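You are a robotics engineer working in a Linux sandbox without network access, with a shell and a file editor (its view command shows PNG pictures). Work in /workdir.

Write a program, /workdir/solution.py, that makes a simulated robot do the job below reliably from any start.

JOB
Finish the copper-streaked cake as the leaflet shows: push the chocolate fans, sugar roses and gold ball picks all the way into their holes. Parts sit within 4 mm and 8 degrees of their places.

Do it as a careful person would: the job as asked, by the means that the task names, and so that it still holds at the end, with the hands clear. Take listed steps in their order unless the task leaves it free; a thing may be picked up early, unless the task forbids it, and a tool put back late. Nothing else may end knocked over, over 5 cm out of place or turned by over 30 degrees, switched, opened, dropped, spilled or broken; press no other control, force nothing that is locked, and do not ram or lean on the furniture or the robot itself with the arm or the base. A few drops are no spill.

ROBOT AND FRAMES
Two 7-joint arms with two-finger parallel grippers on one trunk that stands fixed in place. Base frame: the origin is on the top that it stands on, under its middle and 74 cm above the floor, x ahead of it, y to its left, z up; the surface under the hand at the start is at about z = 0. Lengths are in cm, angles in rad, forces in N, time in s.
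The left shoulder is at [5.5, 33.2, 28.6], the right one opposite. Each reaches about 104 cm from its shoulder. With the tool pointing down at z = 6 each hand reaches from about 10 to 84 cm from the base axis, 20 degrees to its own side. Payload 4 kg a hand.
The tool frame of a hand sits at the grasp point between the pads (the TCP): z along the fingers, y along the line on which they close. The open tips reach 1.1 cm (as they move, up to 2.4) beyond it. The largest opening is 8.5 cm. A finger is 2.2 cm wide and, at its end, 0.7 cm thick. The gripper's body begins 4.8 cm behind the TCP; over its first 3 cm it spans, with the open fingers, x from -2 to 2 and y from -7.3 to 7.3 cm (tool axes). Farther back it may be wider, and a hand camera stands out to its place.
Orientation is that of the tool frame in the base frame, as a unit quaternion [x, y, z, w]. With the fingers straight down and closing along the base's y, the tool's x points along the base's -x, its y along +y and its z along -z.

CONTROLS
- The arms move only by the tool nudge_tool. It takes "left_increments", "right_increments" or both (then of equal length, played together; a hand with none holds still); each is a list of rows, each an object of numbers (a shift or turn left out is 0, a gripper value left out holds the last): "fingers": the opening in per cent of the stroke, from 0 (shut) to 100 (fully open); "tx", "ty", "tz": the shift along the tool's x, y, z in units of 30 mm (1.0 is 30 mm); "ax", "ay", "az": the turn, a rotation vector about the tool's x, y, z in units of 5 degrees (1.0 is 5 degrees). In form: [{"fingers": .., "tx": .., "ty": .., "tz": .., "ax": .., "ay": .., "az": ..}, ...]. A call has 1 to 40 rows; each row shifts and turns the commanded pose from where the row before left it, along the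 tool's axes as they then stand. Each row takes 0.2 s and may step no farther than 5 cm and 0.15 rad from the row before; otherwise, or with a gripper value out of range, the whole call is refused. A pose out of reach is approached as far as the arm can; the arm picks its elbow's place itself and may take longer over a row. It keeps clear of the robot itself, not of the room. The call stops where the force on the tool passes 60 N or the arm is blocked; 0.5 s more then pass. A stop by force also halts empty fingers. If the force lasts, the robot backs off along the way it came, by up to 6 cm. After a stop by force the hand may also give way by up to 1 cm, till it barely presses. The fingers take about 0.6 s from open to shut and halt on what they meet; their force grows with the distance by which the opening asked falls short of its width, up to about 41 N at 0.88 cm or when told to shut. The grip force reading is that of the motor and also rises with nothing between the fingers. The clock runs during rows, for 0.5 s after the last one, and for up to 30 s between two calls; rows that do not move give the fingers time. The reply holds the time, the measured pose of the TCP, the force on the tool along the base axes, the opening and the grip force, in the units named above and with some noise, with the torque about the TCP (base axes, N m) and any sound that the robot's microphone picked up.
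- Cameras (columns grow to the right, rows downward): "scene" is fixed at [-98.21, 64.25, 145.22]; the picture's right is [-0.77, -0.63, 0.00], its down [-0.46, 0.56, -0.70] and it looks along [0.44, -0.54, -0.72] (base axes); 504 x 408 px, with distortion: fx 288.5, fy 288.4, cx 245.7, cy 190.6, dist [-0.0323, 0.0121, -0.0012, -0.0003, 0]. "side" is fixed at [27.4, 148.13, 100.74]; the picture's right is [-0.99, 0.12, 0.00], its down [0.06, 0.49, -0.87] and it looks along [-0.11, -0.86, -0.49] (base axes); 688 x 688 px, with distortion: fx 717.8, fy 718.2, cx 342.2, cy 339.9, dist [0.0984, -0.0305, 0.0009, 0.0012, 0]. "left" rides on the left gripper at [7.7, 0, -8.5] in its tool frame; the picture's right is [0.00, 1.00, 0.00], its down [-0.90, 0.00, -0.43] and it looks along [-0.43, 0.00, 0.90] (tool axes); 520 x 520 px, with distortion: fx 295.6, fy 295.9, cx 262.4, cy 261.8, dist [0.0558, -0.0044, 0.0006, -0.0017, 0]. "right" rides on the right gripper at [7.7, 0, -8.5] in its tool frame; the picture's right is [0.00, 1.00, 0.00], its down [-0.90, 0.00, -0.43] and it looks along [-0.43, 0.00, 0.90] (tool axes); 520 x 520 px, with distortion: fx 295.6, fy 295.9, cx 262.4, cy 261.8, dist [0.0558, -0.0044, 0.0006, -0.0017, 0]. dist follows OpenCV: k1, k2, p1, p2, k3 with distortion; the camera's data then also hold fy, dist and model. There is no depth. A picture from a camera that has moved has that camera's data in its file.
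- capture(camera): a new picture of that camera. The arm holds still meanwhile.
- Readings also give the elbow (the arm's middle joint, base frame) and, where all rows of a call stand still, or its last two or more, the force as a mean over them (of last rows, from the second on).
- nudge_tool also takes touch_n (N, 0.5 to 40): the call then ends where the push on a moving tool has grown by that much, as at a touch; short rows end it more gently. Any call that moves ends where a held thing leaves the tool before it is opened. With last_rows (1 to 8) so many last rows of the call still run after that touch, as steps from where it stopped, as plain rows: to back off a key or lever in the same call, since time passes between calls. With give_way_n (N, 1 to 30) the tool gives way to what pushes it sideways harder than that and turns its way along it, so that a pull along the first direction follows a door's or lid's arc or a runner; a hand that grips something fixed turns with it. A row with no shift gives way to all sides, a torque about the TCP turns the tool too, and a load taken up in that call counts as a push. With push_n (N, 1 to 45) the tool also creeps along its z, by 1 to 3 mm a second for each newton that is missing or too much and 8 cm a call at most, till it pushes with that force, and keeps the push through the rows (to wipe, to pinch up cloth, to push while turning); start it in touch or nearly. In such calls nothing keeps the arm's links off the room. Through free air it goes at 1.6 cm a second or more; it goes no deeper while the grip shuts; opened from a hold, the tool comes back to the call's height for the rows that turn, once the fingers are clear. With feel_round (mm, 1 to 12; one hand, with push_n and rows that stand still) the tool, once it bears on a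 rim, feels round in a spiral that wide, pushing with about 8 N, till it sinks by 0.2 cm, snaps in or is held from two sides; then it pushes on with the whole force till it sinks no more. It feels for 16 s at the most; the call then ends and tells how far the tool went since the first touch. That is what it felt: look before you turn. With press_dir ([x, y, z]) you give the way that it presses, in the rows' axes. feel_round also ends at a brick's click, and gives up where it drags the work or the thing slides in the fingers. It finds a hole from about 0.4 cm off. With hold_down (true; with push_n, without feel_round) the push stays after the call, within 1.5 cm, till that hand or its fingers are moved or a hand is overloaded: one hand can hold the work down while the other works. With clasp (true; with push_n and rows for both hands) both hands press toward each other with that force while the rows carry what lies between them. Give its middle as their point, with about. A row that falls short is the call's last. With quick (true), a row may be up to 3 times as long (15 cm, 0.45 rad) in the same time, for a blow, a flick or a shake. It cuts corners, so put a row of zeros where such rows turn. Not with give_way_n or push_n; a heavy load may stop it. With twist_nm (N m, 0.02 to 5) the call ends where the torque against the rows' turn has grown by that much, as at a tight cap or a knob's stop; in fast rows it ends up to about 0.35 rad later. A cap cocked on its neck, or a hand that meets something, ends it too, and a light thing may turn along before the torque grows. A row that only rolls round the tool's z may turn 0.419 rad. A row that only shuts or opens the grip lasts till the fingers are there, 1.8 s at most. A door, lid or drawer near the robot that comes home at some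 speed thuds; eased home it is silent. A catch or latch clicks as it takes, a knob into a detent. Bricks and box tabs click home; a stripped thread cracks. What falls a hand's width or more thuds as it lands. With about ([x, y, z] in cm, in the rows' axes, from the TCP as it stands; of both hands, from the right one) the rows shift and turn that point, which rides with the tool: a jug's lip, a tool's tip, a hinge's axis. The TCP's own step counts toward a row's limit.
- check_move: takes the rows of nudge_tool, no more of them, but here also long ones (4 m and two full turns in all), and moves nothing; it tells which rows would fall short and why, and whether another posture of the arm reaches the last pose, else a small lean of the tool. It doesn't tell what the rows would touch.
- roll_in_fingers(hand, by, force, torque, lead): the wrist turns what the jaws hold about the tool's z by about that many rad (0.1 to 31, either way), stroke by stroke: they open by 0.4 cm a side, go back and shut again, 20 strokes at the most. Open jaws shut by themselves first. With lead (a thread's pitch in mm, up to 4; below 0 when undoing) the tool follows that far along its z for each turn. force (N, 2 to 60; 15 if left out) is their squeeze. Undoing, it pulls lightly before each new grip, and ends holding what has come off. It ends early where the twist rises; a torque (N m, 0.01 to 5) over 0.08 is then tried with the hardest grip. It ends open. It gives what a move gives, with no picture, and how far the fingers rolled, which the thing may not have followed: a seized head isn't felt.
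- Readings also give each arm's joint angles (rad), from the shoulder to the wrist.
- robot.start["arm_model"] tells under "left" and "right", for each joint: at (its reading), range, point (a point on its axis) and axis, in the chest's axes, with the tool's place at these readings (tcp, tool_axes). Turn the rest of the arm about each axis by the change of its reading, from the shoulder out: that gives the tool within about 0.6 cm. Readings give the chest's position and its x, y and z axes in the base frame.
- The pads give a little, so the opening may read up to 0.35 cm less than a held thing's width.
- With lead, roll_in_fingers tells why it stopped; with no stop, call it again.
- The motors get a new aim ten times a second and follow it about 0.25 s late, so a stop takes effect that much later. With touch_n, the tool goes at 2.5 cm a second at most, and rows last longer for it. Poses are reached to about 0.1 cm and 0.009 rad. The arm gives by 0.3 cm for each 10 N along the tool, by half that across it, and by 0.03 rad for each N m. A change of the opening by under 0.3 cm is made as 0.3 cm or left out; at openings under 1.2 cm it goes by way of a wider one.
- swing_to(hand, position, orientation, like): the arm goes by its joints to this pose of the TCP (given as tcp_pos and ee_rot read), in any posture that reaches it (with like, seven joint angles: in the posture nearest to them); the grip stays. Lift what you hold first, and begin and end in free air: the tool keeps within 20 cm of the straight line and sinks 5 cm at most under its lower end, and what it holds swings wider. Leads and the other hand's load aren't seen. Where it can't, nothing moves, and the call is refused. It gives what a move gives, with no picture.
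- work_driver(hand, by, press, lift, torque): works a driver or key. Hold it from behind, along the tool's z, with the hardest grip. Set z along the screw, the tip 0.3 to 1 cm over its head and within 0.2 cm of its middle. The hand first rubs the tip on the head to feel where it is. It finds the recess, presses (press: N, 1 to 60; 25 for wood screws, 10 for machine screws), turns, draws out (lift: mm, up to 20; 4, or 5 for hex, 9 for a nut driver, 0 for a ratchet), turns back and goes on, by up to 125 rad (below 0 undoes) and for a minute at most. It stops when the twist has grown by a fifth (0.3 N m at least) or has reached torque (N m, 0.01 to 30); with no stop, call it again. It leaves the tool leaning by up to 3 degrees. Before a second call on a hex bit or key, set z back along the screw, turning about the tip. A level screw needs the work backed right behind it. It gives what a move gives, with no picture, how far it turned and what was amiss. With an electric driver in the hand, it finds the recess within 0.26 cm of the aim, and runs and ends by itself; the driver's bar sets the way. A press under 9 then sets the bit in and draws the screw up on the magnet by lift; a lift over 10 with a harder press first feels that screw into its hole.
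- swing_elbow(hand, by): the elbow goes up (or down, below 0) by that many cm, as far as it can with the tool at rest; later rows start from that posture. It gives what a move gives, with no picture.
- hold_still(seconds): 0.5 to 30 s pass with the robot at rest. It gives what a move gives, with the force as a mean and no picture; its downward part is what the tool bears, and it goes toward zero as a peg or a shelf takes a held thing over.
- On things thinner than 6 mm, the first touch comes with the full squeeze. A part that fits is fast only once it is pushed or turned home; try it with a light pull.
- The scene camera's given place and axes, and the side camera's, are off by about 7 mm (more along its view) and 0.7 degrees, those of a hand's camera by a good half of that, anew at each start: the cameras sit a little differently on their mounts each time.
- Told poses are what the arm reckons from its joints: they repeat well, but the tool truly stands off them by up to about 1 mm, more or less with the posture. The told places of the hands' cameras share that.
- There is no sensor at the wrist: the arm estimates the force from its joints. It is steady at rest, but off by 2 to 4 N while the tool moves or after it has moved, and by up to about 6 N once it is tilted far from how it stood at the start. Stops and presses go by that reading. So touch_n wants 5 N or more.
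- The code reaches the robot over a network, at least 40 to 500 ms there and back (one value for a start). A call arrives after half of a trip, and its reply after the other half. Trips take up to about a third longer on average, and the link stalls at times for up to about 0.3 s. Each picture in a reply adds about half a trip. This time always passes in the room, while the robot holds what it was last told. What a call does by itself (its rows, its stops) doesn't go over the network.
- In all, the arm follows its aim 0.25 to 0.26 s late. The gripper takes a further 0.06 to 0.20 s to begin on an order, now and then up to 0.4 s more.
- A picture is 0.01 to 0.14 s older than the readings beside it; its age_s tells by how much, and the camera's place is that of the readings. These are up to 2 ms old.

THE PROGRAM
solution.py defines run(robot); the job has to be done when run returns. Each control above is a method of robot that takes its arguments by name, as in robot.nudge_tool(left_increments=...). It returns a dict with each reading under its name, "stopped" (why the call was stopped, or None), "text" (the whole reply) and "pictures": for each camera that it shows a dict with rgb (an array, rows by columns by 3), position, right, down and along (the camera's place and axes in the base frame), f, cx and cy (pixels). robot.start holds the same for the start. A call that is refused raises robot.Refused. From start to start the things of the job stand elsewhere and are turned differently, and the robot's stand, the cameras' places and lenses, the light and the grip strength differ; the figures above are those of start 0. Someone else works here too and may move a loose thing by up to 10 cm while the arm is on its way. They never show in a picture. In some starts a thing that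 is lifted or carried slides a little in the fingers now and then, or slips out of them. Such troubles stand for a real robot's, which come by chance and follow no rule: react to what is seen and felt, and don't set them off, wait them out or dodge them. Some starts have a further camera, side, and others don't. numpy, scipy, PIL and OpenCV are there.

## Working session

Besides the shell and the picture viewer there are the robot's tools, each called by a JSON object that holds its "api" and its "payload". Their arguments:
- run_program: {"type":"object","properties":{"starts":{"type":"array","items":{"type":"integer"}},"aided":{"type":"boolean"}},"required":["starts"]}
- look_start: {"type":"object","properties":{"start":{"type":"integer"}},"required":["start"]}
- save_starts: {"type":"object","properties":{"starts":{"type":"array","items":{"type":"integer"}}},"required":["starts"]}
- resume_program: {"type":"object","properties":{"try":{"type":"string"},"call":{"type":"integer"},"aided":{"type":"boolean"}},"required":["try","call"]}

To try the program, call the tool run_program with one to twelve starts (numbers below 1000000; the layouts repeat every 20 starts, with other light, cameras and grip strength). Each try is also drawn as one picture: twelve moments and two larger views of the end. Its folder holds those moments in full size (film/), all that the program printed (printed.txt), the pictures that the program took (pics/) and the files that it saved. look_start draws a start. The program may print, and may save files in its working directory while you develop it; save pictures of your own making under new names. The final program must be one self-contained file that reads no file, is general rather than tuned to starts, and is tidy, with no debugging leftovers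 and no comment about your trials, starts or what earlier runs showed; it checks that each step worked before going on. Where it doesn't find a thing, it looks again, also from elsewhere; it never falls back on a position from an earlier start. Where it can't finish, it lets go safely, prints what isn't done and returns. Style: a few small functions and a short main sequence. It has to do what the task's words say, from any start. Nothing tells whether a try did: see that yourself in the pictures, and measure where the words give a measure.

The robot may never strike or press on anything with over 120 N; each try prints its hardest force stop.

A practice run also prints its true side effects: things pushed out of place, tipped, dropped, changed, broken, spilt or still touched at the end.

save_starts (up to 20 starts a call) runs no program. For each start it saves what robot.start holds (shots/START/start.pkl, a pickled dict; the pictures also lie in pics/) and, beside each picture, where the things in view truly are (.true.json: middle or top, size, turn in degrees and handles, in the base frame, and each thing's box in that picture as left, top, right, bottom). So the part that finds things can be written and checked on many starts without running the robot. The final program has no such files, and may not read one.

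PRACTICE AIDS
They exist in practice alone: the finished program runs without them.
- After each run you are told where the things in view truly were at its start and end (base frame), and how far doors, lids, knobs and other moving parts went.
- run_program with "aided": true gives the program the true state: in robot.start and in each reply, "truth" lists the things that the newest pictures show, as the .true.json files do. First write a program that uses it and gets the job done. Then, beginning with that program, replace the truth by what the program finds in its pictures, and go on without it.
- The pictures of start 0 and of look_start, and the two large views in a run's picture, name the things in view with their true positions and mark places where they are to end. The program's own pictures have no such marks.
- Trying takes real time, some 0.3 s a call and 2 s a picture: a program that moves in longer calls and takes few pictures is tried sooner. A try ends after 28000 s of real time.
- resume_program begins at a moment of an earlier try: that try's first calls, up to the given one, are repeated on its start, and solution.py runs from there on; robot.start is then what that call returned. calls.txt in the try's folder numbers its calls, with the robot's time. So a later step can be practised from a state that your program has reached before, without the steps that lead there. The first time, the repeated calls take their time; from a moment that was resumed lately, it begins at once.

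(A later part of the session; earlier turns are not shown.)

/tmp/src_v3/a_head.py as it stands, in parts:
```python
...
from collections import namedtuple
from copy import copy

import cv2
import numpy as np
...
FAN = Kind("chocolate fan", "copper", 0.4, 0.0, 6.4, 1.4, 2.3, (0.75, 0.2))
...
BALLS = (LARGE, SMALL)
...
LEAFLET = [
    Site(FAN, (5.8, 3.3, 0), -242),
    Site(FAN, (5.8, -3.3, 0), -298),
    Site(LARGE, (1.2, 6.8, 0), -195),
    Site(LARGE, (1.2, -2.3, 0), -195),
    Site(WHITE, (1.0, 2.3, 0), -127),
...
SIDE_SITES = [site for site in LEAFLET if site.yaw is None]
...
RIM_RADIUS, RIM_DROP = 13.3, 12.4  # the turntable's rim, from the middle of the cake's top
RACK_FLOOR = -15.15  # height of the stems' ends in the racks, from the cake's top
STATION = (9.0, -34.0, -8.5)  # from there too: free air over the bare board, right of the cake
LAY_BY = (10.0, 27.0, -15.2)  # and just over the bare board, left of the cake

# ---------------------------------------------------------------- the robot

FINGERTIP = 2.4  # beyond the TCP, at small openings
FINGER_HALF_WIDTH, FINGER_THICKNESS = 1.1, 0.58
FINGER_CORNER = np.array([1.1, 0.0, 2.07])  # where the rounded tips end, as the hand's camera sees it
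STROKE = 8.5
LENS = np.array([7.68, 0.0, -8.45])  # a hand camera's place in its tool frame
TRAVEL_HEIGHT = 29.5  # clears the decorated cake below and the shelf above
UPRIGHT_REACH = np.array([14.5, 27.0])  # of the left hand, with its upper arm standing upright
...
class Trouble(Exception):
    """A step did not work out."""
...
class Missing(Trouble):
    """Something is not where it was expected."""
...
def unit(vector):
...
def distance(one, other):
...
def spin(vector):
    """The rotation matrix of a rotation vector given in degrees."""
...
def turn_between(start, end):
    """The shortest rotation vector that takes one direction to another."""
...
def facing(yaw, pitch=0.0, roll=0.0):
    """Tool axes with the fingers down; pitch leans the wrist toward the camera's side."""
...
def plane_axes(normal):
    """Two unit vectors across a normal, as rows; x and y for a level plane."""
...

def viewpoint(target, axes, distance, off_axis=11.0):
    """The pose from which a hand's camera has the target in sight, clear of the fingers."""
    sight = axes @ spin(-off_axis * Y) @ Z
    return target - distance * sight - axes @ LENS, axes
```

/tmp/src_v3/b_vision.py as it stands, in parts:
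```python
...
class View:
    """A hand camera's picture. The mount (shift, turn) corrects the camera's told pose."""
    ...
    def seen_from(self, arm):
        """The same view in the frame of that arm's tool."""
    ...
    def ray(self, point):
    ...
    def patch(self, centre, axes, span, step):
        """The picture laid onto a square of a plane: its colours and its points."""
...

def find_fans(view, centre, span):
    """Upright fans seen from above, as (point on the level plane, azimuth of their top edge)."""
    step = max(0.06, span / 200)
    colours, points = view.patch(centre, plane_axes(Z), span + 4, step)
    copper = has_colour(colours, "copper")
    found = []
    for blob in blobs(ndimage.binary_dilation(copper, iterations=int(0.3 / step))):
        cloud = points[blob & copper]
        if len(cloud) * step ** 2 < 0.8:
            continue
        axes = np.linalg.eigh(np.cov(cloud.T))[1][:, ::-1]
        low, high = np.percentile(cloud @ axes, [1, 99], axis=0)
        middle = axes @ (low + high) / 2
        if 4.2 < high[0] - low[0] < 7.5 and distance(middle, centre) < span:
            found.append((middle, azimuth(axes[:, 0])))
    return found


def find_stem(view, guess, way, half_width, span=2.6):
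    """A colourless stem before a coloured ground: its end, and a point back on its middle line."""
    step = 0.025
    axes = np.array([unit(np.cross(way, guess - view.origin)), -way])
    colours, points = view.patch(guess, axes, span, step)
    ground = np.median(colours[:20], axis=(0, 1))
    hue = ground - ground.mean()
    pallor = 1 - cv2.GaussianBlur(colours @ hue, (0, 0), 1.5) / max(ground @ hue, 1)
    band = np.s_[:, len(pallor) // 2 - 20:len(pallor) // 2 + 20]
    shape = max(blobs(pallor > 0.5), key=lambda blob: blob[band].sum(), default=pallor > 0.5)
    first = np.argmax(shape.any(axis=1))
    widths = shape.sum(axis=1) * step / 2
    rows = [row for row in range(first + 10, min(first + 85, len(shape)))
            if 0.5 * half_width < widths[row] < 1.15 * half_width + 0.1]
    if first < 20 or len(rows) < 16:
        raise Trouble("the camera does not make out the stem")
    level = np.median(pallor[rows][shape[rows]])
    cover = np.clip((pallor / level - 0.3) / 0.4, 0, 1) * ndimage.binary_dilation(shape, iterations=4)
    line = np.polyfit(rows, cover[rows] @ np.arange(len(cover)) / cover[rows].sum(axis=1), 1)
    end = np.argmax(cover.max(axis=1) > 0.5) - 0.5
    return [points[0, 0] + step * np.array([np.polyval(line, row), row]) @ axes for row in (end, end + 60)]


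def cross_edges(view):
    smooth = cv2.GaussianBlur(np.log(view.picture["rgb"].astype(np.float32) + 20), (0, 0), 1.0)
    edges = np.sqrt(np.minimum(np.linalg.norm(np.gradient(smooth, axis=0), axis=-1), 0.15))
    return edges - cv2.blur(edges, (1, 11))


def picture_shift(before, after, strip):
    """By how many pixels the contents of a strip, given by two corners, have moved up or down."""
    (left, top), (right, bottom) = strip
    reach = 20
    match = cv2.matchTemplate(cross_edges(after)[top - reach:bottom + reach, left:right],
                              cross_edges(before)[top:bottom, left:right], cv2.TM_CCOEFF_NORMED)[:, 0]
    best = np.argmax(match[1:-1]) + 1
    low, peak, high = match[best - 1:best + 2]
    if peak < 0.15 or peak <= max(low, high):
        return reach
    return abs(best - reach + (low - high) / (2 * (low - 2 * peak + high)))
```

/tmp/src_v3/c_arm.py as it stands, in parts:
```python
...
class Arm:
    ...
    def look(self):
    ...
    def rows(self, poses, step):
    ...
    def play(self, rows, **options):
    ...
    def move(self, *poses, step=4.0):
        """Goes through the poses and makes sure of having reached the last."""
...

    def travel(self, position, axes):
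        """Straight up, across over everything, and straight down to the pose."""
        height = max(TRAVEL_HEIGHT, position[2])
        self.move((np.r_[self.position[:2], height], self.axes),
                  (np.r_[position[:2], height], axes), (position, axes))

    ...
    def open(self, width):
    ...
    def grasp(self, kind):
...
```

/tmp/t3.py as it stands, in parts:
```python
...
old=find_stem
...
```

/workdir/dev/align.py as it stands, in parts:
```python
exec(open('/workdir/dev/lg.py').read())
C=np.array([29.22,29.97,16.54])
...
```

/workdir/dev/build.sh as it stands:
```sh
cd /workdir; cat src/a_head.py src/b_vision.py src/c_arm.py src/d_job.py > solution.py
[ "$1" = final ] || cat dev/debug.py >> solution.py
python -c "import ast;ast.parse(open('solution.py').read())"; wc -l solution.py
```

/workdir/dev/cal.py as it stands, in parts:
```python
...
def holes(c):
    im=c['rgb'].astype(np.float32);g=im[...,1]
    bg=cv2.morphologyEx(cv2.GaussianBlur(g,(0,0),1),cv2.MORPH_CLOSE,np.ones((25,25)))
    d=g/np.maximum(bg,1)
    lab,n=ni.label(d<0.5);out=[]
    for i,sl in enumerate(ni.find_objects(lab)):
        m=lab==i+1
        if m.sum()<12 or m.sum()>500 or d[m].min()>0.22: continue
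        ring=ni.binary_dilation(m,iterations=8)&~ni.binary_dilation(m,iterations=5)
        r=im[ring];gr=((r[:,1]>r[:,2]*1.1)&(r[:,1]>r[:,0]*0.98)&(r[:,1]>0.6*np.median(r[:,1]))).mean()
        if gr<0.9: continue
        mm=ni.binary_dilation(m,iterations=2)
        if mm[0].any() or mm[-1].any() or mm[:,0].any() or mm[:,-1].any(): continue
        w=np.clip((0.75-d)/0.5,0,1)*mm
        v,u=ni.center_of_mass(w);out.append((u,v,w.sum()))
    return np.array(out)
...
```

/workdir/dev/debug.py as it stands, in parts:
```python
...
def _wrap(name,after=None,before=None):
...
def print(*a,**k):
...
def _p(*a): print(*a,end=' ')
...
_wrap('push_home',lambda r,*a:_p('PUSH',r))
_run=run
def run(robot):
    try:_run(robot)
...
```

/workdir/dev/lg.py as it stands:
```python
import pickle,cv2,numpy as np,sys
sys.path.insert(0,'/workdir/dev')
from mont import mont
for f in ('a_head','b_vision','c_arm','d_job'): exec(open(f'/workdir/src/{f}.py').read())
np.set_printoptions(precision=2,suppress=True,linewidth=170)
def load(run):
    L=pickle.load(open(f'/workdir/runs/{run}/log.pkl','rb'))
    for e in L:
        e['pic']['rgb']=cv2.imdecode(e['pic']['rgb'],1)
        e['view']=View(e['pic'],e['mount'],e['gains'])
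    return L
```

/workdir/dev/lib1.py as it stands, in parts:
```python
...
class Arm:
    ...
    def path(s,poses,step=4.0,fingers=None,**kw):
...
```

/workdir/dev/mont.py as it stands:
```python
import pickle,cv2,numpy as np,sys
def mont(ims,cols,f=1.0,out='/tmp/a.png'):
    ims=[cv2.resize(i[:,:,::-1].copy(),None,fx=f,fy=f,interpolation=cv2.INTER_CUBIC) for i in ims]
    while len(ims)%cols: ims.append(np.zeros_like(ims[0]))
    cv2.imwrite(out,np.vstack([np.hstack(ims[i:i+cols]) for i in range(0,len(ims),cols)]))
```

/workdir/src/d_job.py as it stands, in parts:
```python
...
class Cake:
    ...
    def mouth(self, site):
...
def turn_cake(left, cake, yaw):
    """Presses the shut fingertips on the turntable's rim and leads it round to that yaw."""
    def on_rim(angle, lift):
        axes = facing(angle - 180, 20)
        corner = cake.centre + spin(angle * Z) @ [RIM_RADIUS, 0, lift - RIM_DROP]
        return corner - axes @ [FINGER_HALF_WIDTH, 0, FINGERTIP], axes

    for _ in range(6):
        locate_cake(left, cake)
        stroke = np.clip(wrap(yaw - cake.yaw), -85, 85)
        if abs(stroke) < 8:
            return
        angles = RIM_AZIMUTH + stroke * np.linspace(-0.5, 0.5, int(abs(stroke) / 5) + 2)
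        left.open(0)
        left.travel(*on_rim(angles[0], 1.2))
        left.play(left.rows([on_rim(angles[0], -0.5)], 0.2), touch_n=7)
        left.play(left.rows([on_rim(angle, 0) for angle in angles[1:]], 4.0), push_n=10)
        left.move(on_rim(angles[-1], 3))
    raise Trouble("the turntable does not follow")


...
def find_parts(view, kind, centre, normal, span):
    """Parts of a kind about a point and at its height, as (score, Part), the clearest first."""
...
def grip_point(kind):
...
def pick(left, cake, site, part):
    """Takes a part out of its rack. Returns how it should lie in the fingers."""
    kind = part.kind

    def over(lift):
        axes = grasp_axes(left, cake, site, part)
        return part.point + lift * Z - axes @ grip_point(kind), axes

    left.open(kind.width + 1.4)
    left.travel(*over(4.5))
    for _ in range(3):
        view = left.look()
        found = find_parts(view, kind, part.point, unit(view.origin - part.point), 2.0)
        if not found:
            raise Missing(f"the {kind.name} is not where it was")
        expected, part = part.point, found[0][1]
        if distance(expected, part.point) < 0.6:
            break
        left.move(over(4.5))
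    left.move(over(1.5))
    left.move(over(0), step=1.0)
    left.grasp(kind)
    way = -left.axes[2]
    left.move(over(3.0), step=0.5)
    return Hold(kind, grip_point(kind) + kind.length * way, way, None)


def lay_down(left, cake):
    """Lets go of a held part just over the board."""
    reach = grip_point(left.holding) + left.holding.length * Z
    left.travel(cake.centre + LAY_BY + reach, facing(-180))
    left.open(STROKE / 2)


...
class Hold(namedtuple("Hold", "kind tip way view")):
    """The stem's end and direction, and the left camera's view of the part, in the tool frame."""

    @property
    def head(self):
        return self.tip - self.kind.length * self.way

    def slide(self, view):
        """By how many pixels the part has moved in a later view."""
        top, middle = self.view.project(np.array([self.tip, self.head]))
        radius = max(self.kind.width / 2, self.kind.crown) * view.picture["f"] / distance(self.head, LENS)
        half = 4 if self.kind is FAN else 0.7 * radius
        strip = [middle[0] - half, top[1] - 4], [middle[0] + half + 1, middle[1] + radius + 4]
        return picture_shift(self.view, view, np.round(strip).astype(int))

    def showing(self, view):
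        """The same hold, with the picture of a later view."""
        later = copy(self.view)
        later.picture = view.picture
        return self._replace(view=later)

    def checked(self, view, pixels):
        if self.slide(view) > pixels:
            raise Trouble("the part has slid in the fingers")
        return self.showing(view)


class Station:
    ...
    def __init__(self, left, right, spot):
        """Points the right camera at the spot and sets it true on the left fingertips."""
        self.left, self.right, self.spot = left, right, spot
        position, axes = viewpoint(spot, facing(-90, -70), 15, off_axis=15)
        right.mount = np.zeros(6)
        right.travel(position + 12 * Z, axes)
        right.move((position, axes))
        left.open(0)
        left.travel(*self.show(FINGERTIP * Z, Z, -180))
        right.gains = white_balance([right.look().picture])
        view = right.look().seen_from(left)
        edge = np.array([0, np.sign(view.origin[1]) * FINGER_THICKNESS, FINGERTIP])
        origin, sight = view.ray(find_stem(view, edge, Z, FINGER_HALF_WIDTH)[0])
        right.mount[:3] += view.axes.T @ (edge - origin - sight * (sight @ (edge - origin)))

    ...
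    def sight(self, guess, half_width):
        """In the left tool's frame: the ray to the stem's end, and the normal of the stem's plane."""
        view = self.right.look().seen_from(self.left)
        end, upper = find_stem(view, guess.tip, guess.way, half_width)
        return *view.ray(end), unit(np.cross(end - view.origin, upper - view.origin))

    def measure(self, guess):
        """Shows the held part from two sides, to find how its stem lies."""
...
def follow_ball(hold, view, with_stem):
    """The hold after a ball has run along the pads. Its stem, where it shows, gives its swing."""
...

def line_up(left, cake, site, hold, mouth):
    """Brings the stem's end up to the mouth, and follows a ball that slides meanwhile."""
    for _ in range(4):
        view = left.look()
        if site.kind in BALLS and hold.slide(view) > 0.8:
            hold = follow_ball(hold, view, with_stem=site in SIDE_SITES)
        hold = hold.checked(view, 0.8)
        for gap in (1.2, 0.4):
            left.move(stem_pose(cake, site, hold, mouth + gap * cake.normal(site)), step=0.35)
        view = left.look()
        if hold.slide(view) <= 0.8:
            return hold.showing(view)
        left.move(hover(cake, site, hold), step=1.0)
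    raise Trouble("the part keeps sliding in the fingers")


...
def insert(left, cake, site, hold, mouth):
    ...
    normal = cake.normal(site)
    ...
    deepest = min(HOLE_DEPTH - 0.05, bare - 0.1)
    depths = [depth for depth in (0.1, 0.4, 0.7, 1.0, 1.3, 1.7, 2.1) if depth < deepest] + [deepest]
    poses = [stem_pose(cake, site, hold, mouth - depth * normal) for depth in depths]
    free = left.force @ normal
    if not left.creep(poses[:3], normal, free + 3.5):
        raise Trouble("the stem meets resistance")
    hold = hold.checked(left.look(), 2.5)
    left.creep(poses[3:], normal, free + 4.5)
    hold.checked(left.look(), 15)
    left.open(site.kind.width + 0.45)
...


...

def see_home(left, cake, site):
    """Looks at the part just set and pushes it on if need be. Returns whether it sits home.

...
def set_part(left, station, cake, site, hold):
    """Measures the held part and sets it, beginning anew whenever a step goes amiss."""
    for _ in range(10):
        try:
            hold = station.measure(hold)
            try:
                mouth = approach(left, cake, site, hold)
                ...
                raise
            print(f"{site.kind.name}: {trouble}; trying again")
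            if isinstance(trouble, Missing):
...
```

View /tmp/a.png

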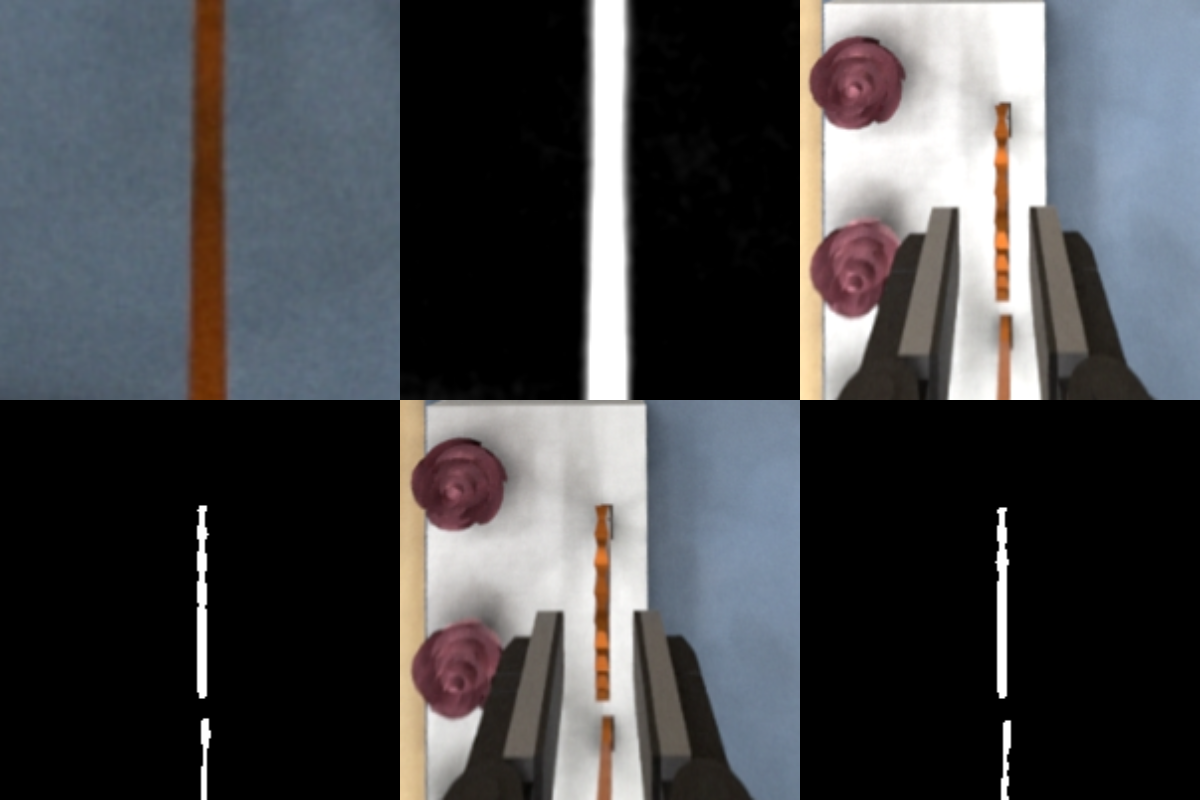

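```bash
cd /workdir; cat > /tmp/t.py <<'E'
exec(open('/workdir/dev/lg.py').read())
import glob,os,collections
src=open('src/b_vision.py').read()
a=src.index('def find_fans');b=src.index('def find_stem')
F={}
for g in(0.3,0.2,0.13):
    exec(src[a:b].replace('int(0.3 / step)',f'int({g} / step)').replace('def find_fans','def ff'));F[g]=ff
res=collections.Counter();dev=collections.defaultdict(list)
for d in sorted(glob.glob('runs/019*')+glob.glob('runs/02*')):
    L=load(os.path.basename(d))
    cal=[e for e in L if e['fn']=='pick'][0]
    for e in L:
        if e['fn']=='pick' and e['site']<2: c=np.array([24.1,-2 if e['p'][1]<3 else 7,8.3]);n=1;sp=2;v=e['view']
        elif e['fn'] in('sits_home','see_home') and e['site']<2: c=np.array([35,33.3 if e['site']==0 else 26.7,20.9]);n=1;sp=1.5;v=e['view']
        elif e['fn']=='scan' and e['site'] is None and e['p'][1]<5: v=View(e['pic'],cal['mount'],cal['gains']);c=np.r_[v.origin[:2]-[3,0],8.3];n=2;sp=20
        else: continue
        if e['p'][1]>50: continue
        res[e['fn'][:2],'n']+=1
        for g in F:
            f=F[g](v,c,sp);res[e['fn'][:2],g]+=len(f)==n
            if n==1 and f: dev[e['fn'][:2],g].append(distance(f[0][0],c))
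print(sorted(res.items(),key=str));print({k:round(max(v),2) for k,v in dev.items()})
E
python /tmp/t.py
```

```text
[(('pi', 'n'), 61), (('pi', 0.13), 61), (('pi', 0.2), 61), (('pi', 0.3), 58), (('sc', 'n'), 29), (('sc', 0.13), 29), (('sc', 0.2), 29), (('sc', 0.3), 29), (('se', 'n'), 36), (('se', 0.13), 36), (('se', 0.2), 36), (('se', 0.3), 36), (('si', 'n'), 22), (('si', 0.13), 22), (('si', 0.2), 22), (('si', 0.3), 22)]
{('pi', 0.3): np.float64(0.26), ('pi', 0.2): np.float64(0.26), ('pi', 0.13): np.float64(0.26), ('si', 0.3): np.float64(0.38), ('si', 0.2): np.float64(0.38), ('si', 0.13): np.float64(0.38), ('se', 0.3): np.float64(0.43), ('se', 0.2): np.float64(0.43), ('se', 0.13): np.float64(0.43)}
```

```bash
cd /workdir; for s in 208 209 210 211 213; do grep -A1 "meets resistance" runs/022_start$s/trace.txt | grep -v '^--' | sed 's/UNTWIST.*None//; s/N [0-9.]* //; s/small ball pick\|large ball pick\|white rose\|pink rose//; s/; trying again//' | cut -c1-175; done; cat > /tmp/t.py <<'E'
exec(open('/workdir/dev/lg.py').read())
import glob
D=[]
for d in sorted(glob.glob('runs/02[12]*')):
    M=pickle.load(open(d+'/mov.pkl','rb'))
    for i,m in enumerate(M):
        if m['fn']=='creep' and M[i-1]['fn']=='line_up' and m['site']<10:
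            f=[x['F'][2] for x in M[i-2:i+3] if x['fn'] in('creep','line_up')]
            if len(f)==5: D.append(f)
D=np.array(D);print(len(D));print('mean',D.mean(0)-D[:,1].mean(),'sd vs last',(D-D[:,1:2]).std(0),'sd vs mean',(D-D[:,:2].mean(1,keepdims=True)).std(0))
E
python /tmp/t.py
```

```text
#7 t355 | tip [-0.11  0.18 -0.15] tilt [-2.  -0.8] hole [-0.02  0.03 -0.  ] yaw 5.9 <4.4> FOLLOW [ 0.   0.  -0.3] tilt [0. 0.] <0.0> <0.0> 0.5 1.6 3.1 : the stem meets resista
| tip [-0.17 -0.12 -0.62] tilt [ 2.6 -1.7] hole [ 0.04  0.01 -0.  ] yaw 6.0 <0.1> <0.1> <0.1> 0.6 -0.4 0.2 <0.2> 0.0 0.0 0.2 1.0 0.2 <0.1> off 0.12 
#9 t424 | tip [ 0.2   0.03 -0.07] tilt [-0.3  1.4] hole [-0.04  0.01  0.  ] yaw 0.4 <3.9> FOLLOW [ 0.    0.   -0.27] tilt [0. 0.] <0.0> <0.1> 4.4 : the stem meets resistance
| tip [ 0.13 -0.13 -0.31] tilt [2.  0.3] hole [-0.03  0.01  0.  ] yaw 0.5 <0.3> <0.3> <0.1> -0.4 -0.6 0.5 <0.1> -0.3 0.3 0.0 1.1 0.4 <0.0> off 0.16 
#4 t222 | tip [-0.28 -0.05 -0.05] tilt [0.8 1.6] hole [ 0.08  0.02 -0.  ] yaw -0.3 <0.2> <0.0> 0.3 0.3 1.6 : the stem meets resistance
| tip [-0.36 -0.02 -0.04] tilt [0.5 0.3] hole [ 0.04  0.03 -0.  ] yaw -2.2 <0.4> <0.0> -0.9 -0.2 -0.8 <0.0> -1.0 2.8 -0.9 -1.1 -0.6 <0.1> off 0.23 
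#3 t217 | tip [ 0.23  0.27 -0.33] tilt [-1.9 -1.6] hole [0.14 0.05 0.  ] yaw -0.0 <5.6> FOLLOW [ 0.    0.   -0.38] tilt [0. 0.] <0.0> <0.0> 2.8 4.1 : the stem meets resistance
| tip [ 0.12  0.24 -0.9 ] tilt [-1.8 -2. ] hole [ 0.15  0.05 -0.  ] yaw -0.0 <0.0> <0.0> <0.1> 1.6 2.4 0.8 <0.3> 2.5 3.1 2.3 3.2 5.7 <0.3> off 0.26 
| tip [-0.35 -0.16 -0.18] tilt [ 3.8 -3.5] hole [0.07 0.04 0.  ] yaw 2.8 <0.0> <0.0> 6.0 : the stem meets resistance
| tip [-0.49 -0.2  -0.19] tilt [ 4.3 -3.6] hole [0.08 0.03 0.  ] yaw 3.1 <0.1> <0.0> 1.6 3.1 2.2 <0.0> 0.4 -0.7 1.3 1.0 1.8 <0.1> off 0.27 
#10 t504 | tip [ 0.18  0.32 -0.12] tilt [-4.2 -0.5]  hole [-0.04 -0.27 -0.06] yaw -76.7 <20.0> FOLLOW [-0.07 -0.   -0.12] tilt [ 0.1 -1.1] <0.0> <0.1> 4.9 : the stem meets res
| tip [ 0.07  0.27 -0.4 ] tilt [-3.1 -1.5]  hole [-0.04 -0.23 -0.03] yaw -77.0 <0.8> FOLLOW [-0.   -0.05 -0.18] tilt [ 0.7 -0.1] <0.0> <2.3> <1.9> FOLLOW [-0.13 -0.07 -0.07] t
186
mean [ 0.01 -0.   -0.01  0.16  0.19] sd vs last [0.91 0.   0.9  1.09 1.17] sd vs mean [0.45 0.45 0.86 1.06 1.14]
```

```bash
cd /workdir; cat > /tmp/t.py <<'E'
exec(open('/workdir/dev/lg.py').read())
import glob,os
class A: pass
def tool(e):
    a=A();a.position=e['p'];a.axes=e['R'];return e['view'].seen_from(a)
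still=[];fail=0;moved=[]
for d in sorted(glob.glob('runs/02*')):
    run=os.path.basename(d);L=load(run);h=None;pend=None
    for i,e in enumerate(L):
        if e['fn']=='measure': mv=tool(e)
        if 'hold' in e:
            h=Hold(LEAFLET[e['site']].kind,*e['hold'],mv)
            if pend and pend[1]==e['site']: moved[-1].append(('station',(h.tip-pend[0].tip).round(2)))
            pend=None
        if e['fn']=='line_up' and L[i-1]['fn']!='line_up' and h.kind in BALLS and e['site']<10:
            s=h.slide(e['view'])
            try: g=follow_ball(h,e['view'],True);dl=g.tip-h.tip
            except Trouble as t: dl=None
            if s<=0.8:
                if dl is None: fail+=1
                else: still.append(dl)
            else: moved.append([run[9:],e['site'],round(s,1),None if dl is None else dl.round(2)]);pend=(h,e['site'])
still=np.array(still);print(len(still),'fail',fail,'mean',still.mean(0),'sd',still.std(0),'p95',np.percentile(abs(still),95,axis=0),'max',abs(still).max(0))
for m in moved: print(*m)
E
python /tmp/t.py
```

```text
52 fail 67 mean [ 0.07 -0.46 -0.13] sd [0.33 0.66 0.15] p95 [0.69 1.52 0.39] max [0.76 1.61 0.42]
24 8 3.4 None
29 3 6.7 None
101 7 3.7 [-0.3  -0.17 -0.3 ]
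101 9 2.8 [ 0.74 -1.46 -0.69]
206 2 2.0 None
208 7 4.4 [-0.22 -0.31 -0.31] ('station', array([-0.06, -0.3 , -0.47]))
208 9 4.4 [ 0.63 -1.47 -0.59] ('station', array([ 0.27, -0.78, -1.46]))
209 7 4.4 [-0.05 -0.27 -0.28]
209 8 2.8 [-0.11 -0.14 -0.22]
209 9 3.9 [ 0.44 -1.65 -0.68] ('station', array([-0.07, -0.16, -0.25]))
211 3 5.6 None ('station', array([-0.11, -0.04, -0.56]))
212 2 2.2 None ('station', array([ 0.24, -0.19, -0.43]))
212 2 2.9 None ('station', array([-0.08, -0.41, -0.5 ]))
212 7 2.9 [-0.05 -0.09 -0.24]
213 2 2.3 None
213 7 2.6 None
213 8 1.6 [-0.22 -0.12 -0.11]
214 3 5.9 None ('station', array([-0.04, -0.31, -0.49]))
```

```bash
cd /workdir; cp -r src /tmp/src_v4; python - <<'E'
def edit(p,pairs):
    s=open(p).read()
    for a,b in pairs:
        assert s.count(a)==1,a
        s=s.replace(a,b)
    open(p,'w').write(s)
edit('src/a_head.py',[
('from copy import copy\n','from copy import copy\nfrom itertools import cycle\n'),
('''RACK_FLOOR = -15.15  # height of the stems' ends in the racks, from the cake's top
STATION = (9.0, -34.0, -8.5)  # from there too: free air over the bare board, right of the cake
LAY_BY = (10.0, 27.0, -15.2)  # and just over the bare board, left of the cake
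''','''RACK_FLOOR = -15.15  # height of the stems' ends in the racks, from the cake's top

# Free spots over the bare board, from the middle of the cake's top.
STATION = (9.0, -34.0, -8.5)  # where a held part is measured
FOOTHOLD = (10.0, -21.0, -13.5)  # below which a fan is stood for a new grip
LAY_BY = (10.0, 27.0, -11.7)  # below which a part that cannot be set is left
''')])
edit('src/b_vision.py',[('iterations=int(0.3 / step)','iterations=2')])
edit('src/c_arm.py',[('''    def travel(self, position, axes):''','''    def feel_down(self, depth):
        """Goes straight down until something is touched, by that depth at most."""
        self.play(self.rows([(self.position - depth * Z, self.axes)], 0.2), touch_n=7)

    def travel(self, position, axes):''')])
edit('src/d_job.py',[
('''        left.play(left.rows([on_rim(angles[0], -0.5)], 0.2), touch_n=7)
''','''        left.feel_down(1.7)
'''),
('''    for _ in range(3):
        view = left.look()
        found = find_parts(view, kind, part.point, unit(view.origin - part.point), 2.0)
        if not found:
            raise Missing(f"the {kind.name} is not where it was")
        expected, part = part.point, found[0][1]
        if distance(expected, part.point) < 0.6:
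            break
        left.move(over(4.5))
''','''    for higher in (7.0, 5.5, 8.5, 6.5):
        view, expected = left.look(), part.point
        found = find_parts(view, kind, expected, unit(view.origin - expected), 2.0)
        part = found[0][1] if found else part
        if found and distance(expected, part.point) < 0.6:
            break
        left.move(over(4.5 if found else higher))
    else:
        raise Missing(f"the {kind.name} is not where it was")
'''),
('''    """Lets go of a held part just over the board."""
    reach = grip_point(left.holding) + left.holding.length * Z
    left.travel(cake.centre + LAY_BY + reach, facing(-180))
    left.open(STROKE / 2)
''','''    """Lowers a held part to the board and lets go of it."""
    reach = grip_point(left.holding) + left.holding.length * Z
    left.travel(cake.centre + LAY_BY + reach, facing(-180))
    left.feel_down(4.2)
    left.open(STROKE / 2)


def regrip(left, cake, hold):
    """Stands a fan that has slid far out on the board, and takes a deep hold of it again."""
    axes = facing(-180) @ spin(turn_between(hold.way, Z))
    left.move((cake.centre + FOOTHOLD - axes @ hold.tip, axes))
    left.feel_down(3.5)
    left.open(hold.kind.width + 0.5)
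    left.move((left.position - hold.overhang * Z, axes), step=0.5)
    left.grasp(hold.kind)
    return hold._replace(tip=hold.tip - hold.overhang * hold.way)
'''),
('''    def slide(self, view):''','''    @property
    def overhang(self):
        """How far the part has slid out of the fingers."""
        return (self.head - grip_point(self.kind)) @ self.way

    def slide(self, view):'''),
('''        self.left, self.right, self.spot = left, right, spot
''','''        self.left, self.right, self.spot = left, right, spot
        self.other_spots = cycle([spot - 1.5 * X, spot + 1.5 * X, spot])
'''),
('''        end, upper = find_stem(view, guess.tip, guess.way, half_width)
        return *view.ray(end), unit(np.cross(end - view.origin, upper - view.origin))
''','''        for slide in (0.0, 2.2):
            with suppress(Trouble):
                end, upper = find_stem(view, guess.tip + slide * guess.way, guess.way, half_width)
                return *view.ray(end), unit(np.cross(end - view.origin, upper - view.origin))
        self.spot = next(self.other_spots)
        raise Trouble("the right camera does not make out the stem")
'''),
('''def line_up(left, cake, site, hold, mouth):
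    """Brings the stem's end up to the mouth, and follows a ball that slides meanwhile."""
    for _ in range(4):
        view = left.look()
        if site.kind in BALLS and hold.slide(view) > 0.8:
''','''def line_up(left, cake, site, hold, mouth, follow):
    """Brings the stem's end up to the mouth. With follow, it allows for a ball that has slid."""
    for _ in range(4):
        view = left.look()
        if follow and site.kind in BALLS and hold.slide(view) > 0.8:
'''),
('''    depths = [depth for depth in (0.1, 0.4, 0.7, 1.0, 1.3, 1.7, 2.1) if depth < deepest] + [deepest]
''','''    steps = (0.05, 0.2, 0.4, 0.7, 1.0, 1.3, 1.7, 2.1)
    depths = [depth for depth in steps if depth < deepest] + [deepest]
'''),
('poses[:3], normal','poses[:4], normal'),('poses[3:], normal','poses[4:], normal'),
('''    for _ in range(10):
        try:
            hold = station.measure(hold)
''','''    for attempt in range(10):
        try:
            hold = station.measure(hold)
            if site.kind is FAN and hold.overhang > 1.2:
                hold = regrip(left, cake, hold)
                hold = station.measure(hold)
'''),
('''line_up(left, cake, site, hold, mouth)
                insert''','''line_up(left, cake, site, hold, mouth, site in SIDE_SITES or attempt > 1)
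                insert'''),
])
edit('src/a_head.py',[('from copy import copy\n','from contextlib import suppress\nfrom copy import copy\n')])
s=open('dev/debug.py').read()
s=s.replace("_run=run\n","_wrap('regrip',lambda r,*a:_p('REGRIP'))\n_run=run\n")
open('dev/debug.py','w').write(s)
E
sh dev/build.sh
# test build: grip the fans far too high, to exercise the re-grip; stop after the fans
cat >> solution.py <<'E'
_pick=pick
def pick(left,cake,site,part):
    if part.kind is not FAN: raise SystemExit
    g=globals();old=g['grip_point'];ex=2.7 if site is LEAFLET[0] else 1.6
    g['grip_point']=lambda k:old(k)+ex*Z
    try:h=_pick(left,cake,site,part)
    finally:g['grip_point']=old
    return h._replace(tip=h.tip-ex*Z)
_run2=run
def run(robot):
    try:_run2(robot)
    except SystemExit:pass
E
```

```text
1118 solution.py
```

{"api": "run_program", "payload": {"starts": [207,214], "aided": true}}

```text
start 207: the program ran to its end; ended at 251 s after 132 calls; force stops 0; side effects: none; picture: runs/023_start207/film.png
truly, at the start (base frame, cm): copper-streaked cake middle [29.2, 30.0, 10.4], turned -90.0 degrees; copper chocolate fan middle [24.1, 7.0, 5.3], turned -90.0 degrees; copper chocolate fan middle [24.1, -2.0, 5.3], turned -90.0 degrees; large gold ball pick middle [23.9, 65.1, 4.3], turned -90.0 degrees; large gold ball pick middle [24.0, 58.1, 4.3], turned -90.0 degrees; white sugar rose middle [18.4, 9.5, 3.9], turned -90.0 degrees; pink sugar rose middle [18.6, 2.6, 3.9], turned -90.0 degrees; small gold ball pick middle [23.9, 51.0, 3.7], turned -90.0 degrees; small gold ball pick middle [18.5, 49.1, 3.7], turned -90.0 degrees; small gold ball pick middle [18.5, 54.9, 3.7], turned -90.0 degrees; small gold ball pick middle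 [18.5, 60.7, 3.7], turned -90.0 degrees; small gold ball pick middle [18.5, 66.5, 3.7], turned -90.0 degrees; cake topper leaflet middle [60.0, -5.0, 13.3], turned -90.0 degrees; low turntable platter middle [29.2, 30.0, 3.7], turned to -0.0 degrees (shut 0.0, open 360.0); low turntable middle [29.2, 30.0, 2.1], turned -90.0 degrees; cake topper board middle [31.7, 30.0, 1.7], turned -90.0 degrees
truly, at the end (base frame, cm): copper-streaked cake middle [29.2, 30.0, 10.4], turned -90.0 degrees; copper chocolate fan middle [35.1, 26.7, 17.8], turned -117.0 degrees; copper chocolate fan middle [35.0, 33.3, 17.8], turned -62.0 degrees; large gold ball pick middle [24.0, 65.1, 4.3], turned -90.0 degrees; large gold ball pick middle [24.0, 58.1, 4.3], turned -90.0 degrees; white sugar rose middle [18.4, 9.5, 3.9], turned -90.0 degrees; pink sugar rose middle [18.6, 2.6, 3.9], turned -90.0 degrees; small gold ball pick middle [18.5, 49.1, 3.7], turned -90.0 degrees; small gold ball pick middle [18.4, 54.9, 3.7], turned -90.0 degrees; small gold ball pick middle [18.5, 60.7, 3.7], turned -90.0 degrees; small gold ball pick middle [18.5, 66.5, 3.7], turned -90.0 degrees; low turntable platter middle [29.2, 30.0, 3.7], turned to 0.4 degrees (shut 0.0, open 360.0); cake topper leaflet middle [60.0, -5.0, 13.3], turned -90.0 degrees; low turntable middle [29.2, 30.0, 2.1], turned -90.0 degrees; cake topper board middle [31.7, 30.0, 1.7], turned -90.0 degrees; fir half with a tab middle [35.5, -3.0, -32.9], turned -90.0 degrees
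truly, parts that move: low turntable platter turns from 0 (shut) to 360 (open) degrees: -0 at the start, -0.4 to 0.8 on the way, 0.4 at the end
[#0 t86]   !! 86.5 pick ['stopped in row 6 (left hand): the held thing left the tool; the commanded pose is now the measured one']
[#0 t86] chocolate fan: the part is not in the fingers

start 214: the program ran to its end; ended at 255 s after 164 calls; force stops 0; side effects: none; picture: runs/023_start214/film.png
truly, at the start (base frame, cm): copper-streaked cake middle [29.2, 30.0, 10.4], turned -90.0 degrees; copper chocolate fan middle [24.1, 7.0, 5.3], turned -90.0 degrees; copper chocolate fan middle [24.1, -2.0, 5.3], turned -90.0 degrees; large gold ball pick middle [23.9, 65.1, 4.3], turned -90.0 degrees; large gold ball pick middle [24.0, 58.1, 4.3], turned -90.0 degrees; white sugar rose middle [18.4, 9.5, 3.9], turned -90.0 degrees; pink sugar rose middle [18.6, 2.6, 3.9], turned -90.0 degrees; pink sugar rose middle [18.6, -4.4, 3.9], turned -90.0 degrees; small gold ball pick middle [23.9, 51.0, 3.7], turned -90.0 degrees; small gold ball pick middle [18.5, 49.1, 3.7], turned -90.0 degrees; small gold ball pick middle [18.5, 54.9, 3.7], turned -90.0 degrees; small gold ball pick middle [18.5, 60.7, 3.7], turned -90.0 degrees; small gold ball pick middle [18.5, 66.5, 3.7], turned -90.0 degrees; cake topper leaflet middle [60.1, -6.6, 13.3], turned -88.0 degrees; low turntable platter middle [29.2, 30.0, 3.7], turned to -0.0 degrees (shut 0.0, open 360.0); cake topper board middle [31.7, 30.0, 1.7], turned -90.0 degrees
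truly, at the end (base frame, cm): copper-streaked cake middle [29.3, 30.0, 10.4], turned -90.0 degrees; copper chocolate fan middle [35.1, 26.7, 17.8], turned -118.0 degrees; copper chocolate fan middle [35.1, 33.3, 17.8], turned -62.0 degrees; large gold ball pick middle [24.0, 65.1, 4.3], turned -90.0 degrees; large gold ball pick middle [24.0, 58.1, 4.3], turned -90.0 degrees; white sugar rose middle [18.4, 9.5, 3.9], turned -90.0 degrees; pink sugar rose middle [18.6, 2.6, 3.9], turned -90.0 degrees; pink sugar rose middle [18.6, -4.4, 3.9], turned -90.0 degrees; small gold ball pick middle [23.9, 51.0, 3.7], turned -90.0 degrees; small gold ball pick middle [18.5, 49.1, 3.7], turned -90.0 degrees; small gold ball pick middle [18.5, 54.9, 3.7], turned -90.0 degrees; small gold ball pick middle [18.5, 60.7, 3.7], turned -90.0 degrees; small gold ball pick middle [18.5, 66.5, 3.7], turned -90.0 degrees; cake topper leaflet middle [60.1, -6.6, 13.3], turned -88.0 degrees; low turntable platter middle [29.2, 30.0, 3.7], turned to 0.0 degrees (shut 0.0, open 360.0); low turntable middle [29.2, 30.0, 2.1], turned -90.0 degrees
truly, parts that move: low turntable platter turns from 0 (shut) to 360 (open) degrees: -0 at the start, -0.7 to 0.3 on the way, 0 at the end
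[#0 t104] chocolate fan: the part has slid in the fingers; trying again
[#1 t202] chocolate fan: the part has slid in the fingers; trying again
```

```bash
cd /workdir; for d in runs/023*; do grep -v ^stock $d/trace.txt | tail -n +4 | cut -c1-330; done
```

```text
#0 t70   !! 86.5 pick ['stopped in row 6 (left hand): the held thing left the tool; the commanded pose is now the measured one']
chocolate fan: the part is not in the fingers
| tip [ 0.06 -0.04  0.01] tilt [0.6 0.5] N 22.8 REGRIP | tip [ 0.06 -0.01 -2.76] tilt [0.1 0.6] N 23.0 hole [ 0.01 -0.03  0.  ] yaw 0.2 <0.1> <0.0> -0.2 1.2 1.2 -0.4 <0.0> 1.0 -1.3 -0.5 0.8 1.1 <0.0> off 0.08 [34.9, 33.4, 17.8] 0 
#1 t168 | tip [ 0.02 -0.02 -0.08] tilt [0.6 0.2] N 23.0 REGRIP | tip [-0.01 -0.01 -1.61] tilt [0.3 0.3] N 23.1 hole [ 0.   -0.02  0.  ] yaw 0.9 <0.3> <0.0> 0.9 0.2 0.4 0.4 <0.0> -0.1 0.6 -0.6 -0.4 -0.5 <0.0> off 0.18 [35.1, 26.7, 17.8] 1 
#2 t250 
#0 t56 | tip [ 0.03 -0.05  0.03] tilt [ 0.2 -0.1] N 26.4 REGRIP | tip [ 0.05 -0.   -2.22] tilt [0.1 0. ] N 26.6 hole [-0.04  0.13  0.  ] yaw -0.8 <11.7> chocolate fan: the part has slid in the fingers; trying again
| tip [ 0.06 -0.   -1.11] tilt [0.1 0. ] N 26.2 REGRIP | tip [ 0.2   0.   -1.79] tilt [-0.2  0.5] N 26.9 hole [-0.01  0.06  0.  ] yaw -0.7 <0.1> <0.0> 0.5 1.3 1.5 1.2 <0.0> 2.3 1.3 1.8 3.4 2.8 <0.0> off 0.13 [35.0, 33.3, 17.8] 0 
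#1 t154 | tip [0.42 0.01 0.32] tilt [-0.1  1.5] N 27.7 REGRIP | tip [ 0.33 -0.01 -1.34] tilt [0.1 0.9] N 26.5 hole [0.11 0.12 0.  ] yaw -1.1 <6.7> chocolate fan: the part has slid in the fingers; trying again
| tip [ 0.1  -0.03 -0.1 ] tilt [ 0.4 -1.9] N 27.5 REGRIP | tip [ 0.09 -0.03 -1.68] tilt [ 0.3 -1.6] N 26.8 hole [ 0.1  0.1 -0. ] yaw -0.9 <0.5> <0.0> 1.4 1.8 1.5 3.0 <0.1> 3.3 3.3 3.5 5.4 5.8 <0.1> off 0.26 [35.1, 26.7, 17.8] 1 
#2 t255 
```

```bash
cd /workdir; sed -i 's/hold.overhang > 1.2/hold.overhang > 1.0/' src/d_job.py; sh dev/build.sh final; awk 'length>100{print FILENAME":"FNR": "$0}' src/*.py; python -m pyflakes solution.py 2>&1 | head; python - <<'E'
import re
s=open('/workdir/solution.py').read()
names=set(re.findall(r'^\s*(?:def|class) (\w+)',s,re.M))|set(re.findall(r'\b[A-Z][A-Z_]{2,}\b',s))
print([n for n in names if len(re.findall(r'\b'+n+r'\b',s))<2])
E
```

```text
1045 solution.py
src/a_head.py:68: FINGER_CORNER = np.array([1.1, 0.0, 2.07])  # where the rounded tips end, as the hand's camera sees it
src/b_vision.py:82:     around = cv2.morphologyEx(cv2.GaussianBlur(light, (0, 0), 1.5), cv2.MORPH_CLOSE, np.ones((21, 21)))
src/b_vision.py:151:     colours, points = view.patch(guess, plane_axes(unit(view.origin - guess)), span + kind.width, step)
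src/b_vision.py:193:     cover = np.clip((pallor / level - 0.3) / 0.4, 0, 1) * ndimage.binary_dilation(shape, iterations=4)
src/b_vision.py:196:     return [points[0, 0] + step * np.array([np.polyval(line, row), row]) @ axes for row in (end, end + 60)]
src/b_vision.py:210:                               cross_edges(before)[top:bottom, left:right], cv2.TM_CCOEFF_NORMED)[:, 0]
src/c_arm.py:8:         self.shoulder = np.add(robot.start["chest position"], robot.start["arm_model"][hand]["point"][1])
src/c_arm.py:58:                 rows.append(dict(zip(("tx", "ty", "tz", "ax", "ay", "az"), map(float, [*shift, *twist]))))
src/c_arm.py:100:         """The shoulder winds up as the hand goes to and fro. This unwinds it, with the hand still."""
src/d_job.py:175:     """Upright and turned as for setting, but leaning for the cake's side or close to the shoulder."""
src/d_job.py:247:         radius = max(self.kind.width / 2, self.kind.crown) * view.picture["f"] / distance(self.head, LENS)
src/d_job.py:289:         """In the left tool's frame: the ray to the stem's end, and the normal of the stem's plane."""
python3.13: No module named pyflakes
['TCP', 'TM_CCOEFF_NORMED', 'MORPH_CLOSE', 'ZYX', 'INTER_LINEAR']
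```

```bash
cd /workdir; python - <<'E'
def edit(p,pairs):
    s=open(p).read()
    for a,b in pairs:
        assert s.count(a)==1,a
        s=s.replace(a,b)
    open(p,'w').write(s)
edit('src/a_head.py',[
("  # where the rounded tips end, as the hand's camera sees it","  # the rounded tips' end, seen by the hand's camera"),
('''def viewpoint(target, axes, distance, off_axis=11.0):''','''def viewpoint(target, axes, standoff, off_axis=11.0):'''),
('target - distance * sight','target - standoff * sight')])
edit('src/b_vision.py',[
('''    around = cv2.morphologyEx(cv2.GaussianBlur(light, (0, 0), 1.5), cv2.MORPH_CLOSE, np.ones((21, 21)))
''','''    smooth = cv2.GaussianBlur(light, (0, 0), 1.5)
    around = cv2.morphologyEx(smooth, cv2.MORPH_CLOSE, np.ones((21, 21)))
'''),
('''    colours, points = view.patch(guess, plane_axes(unit(view.origin - guess)), span + kind.width, step)
''','''    axes = plane_axes(unit(view.origin - guess))
    colours, points = view.patch(guess, axes, span + kind.width, step)
'''),
('''    cover = np.clip((pallor / level - 0.3) / 0.4, 0, 1) * ndimage.binary_dilation(shape, iterations=4)
''','''    cover = np.clip((pallor / level - 0.3) / 0.4, 0, 1)
    cover *= ndimage.binary_dilation(shape, iterations=4)
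'''),
('''    return [points[0, 0] + step * np.array([np.polyval(line, row), row]) @ axes for row in (end, end + 60)]
''','''    return [points[0, 0] + step * np.array([np.polyval(line, row), row]) @ axes
            for row in (end, end + 60)]
'''),
('''def cross_edges(view):
''','''def cross_edges(view):
    """The edges that run across a picture, each with about the same weight."""
'''),
('''    match = cv2.matchTemplate(cross_edges(after)[top - reach:bottom + reach, left:right],
                              cross_edges(before)[top:bottom, left:right], cv2.TM_CCOEFF_NORMED)[:, 0]
''','''    match = cv2.matchTemplate(cross_edges(after)[top - reach:bottom + reach, left:right],
                              cross_edges(before)[top:bottom, left:right],
                              cv2.TM_CCOEFF_NORMED)[:, 0]
''')])
edit('src/c_arm.py',[
('''        self.shoulder = np.add(robot.start["chest position"], robot.start["arm_model"][hand]["point"][1])
''','''        joints = robot.start["arm_model"][hand]["point"]
        self.shoulder = np.add(robot.start["chest position"], joints[1])
'''),
('''                rows.append(dict(zip(("tx", "ty", "tz", "ax", "ay", "az"), map(float, [*shift, *twist]))))
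''','''                rows.append(dict(zip(ROW_KEYS, map(float, [*shift, *twist]))))
'''),
('''        """The shoulder winds up as the hand goes to and fro. This unwinds it, with the hand still."""''','''        """Unwinds the shoulder, which winds up as the hand goes to and fro."""''')])
edit('src/a_head.py',[('STROKE = 8.5\n','STROKE = 8.5\nROW_KEYS = ("tx", "ty", "tz", "ax", "ay", "az")\n')])
edit('src/d_job.py',[
('''"""Upright and turned as for setting, but leaning for the cake's side or close to the shoulder."""''','''"""Upright and turned as for setting; leaning for the cake's side or close to the shoulder."""'''),
('''        radius = max(self.kind.width / 2, self.kind.crown) * view.picture["f"] / distance(self.head, LENS)
''','''        scale = view.picture["f"] / distance(self.head, LENS)
        radius = scale * max(self.kind.width / 2, self.kind.crown)
'''),
('''"""In the left tool's frame: the ray to the stem's end, and the normal of the stem's plane."""''','''"""The ray to the stem's end and the normal of its plane, in the left tool's frame."""''')])
E
sh dev/build.sh; awk 'length>100{print FILENAME":"FNR": "$0}' src/*.py; rm -rf runs/00[4-9]*/pics runs/01[0-8]*/pics
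```

```text
1127 solution.py
```

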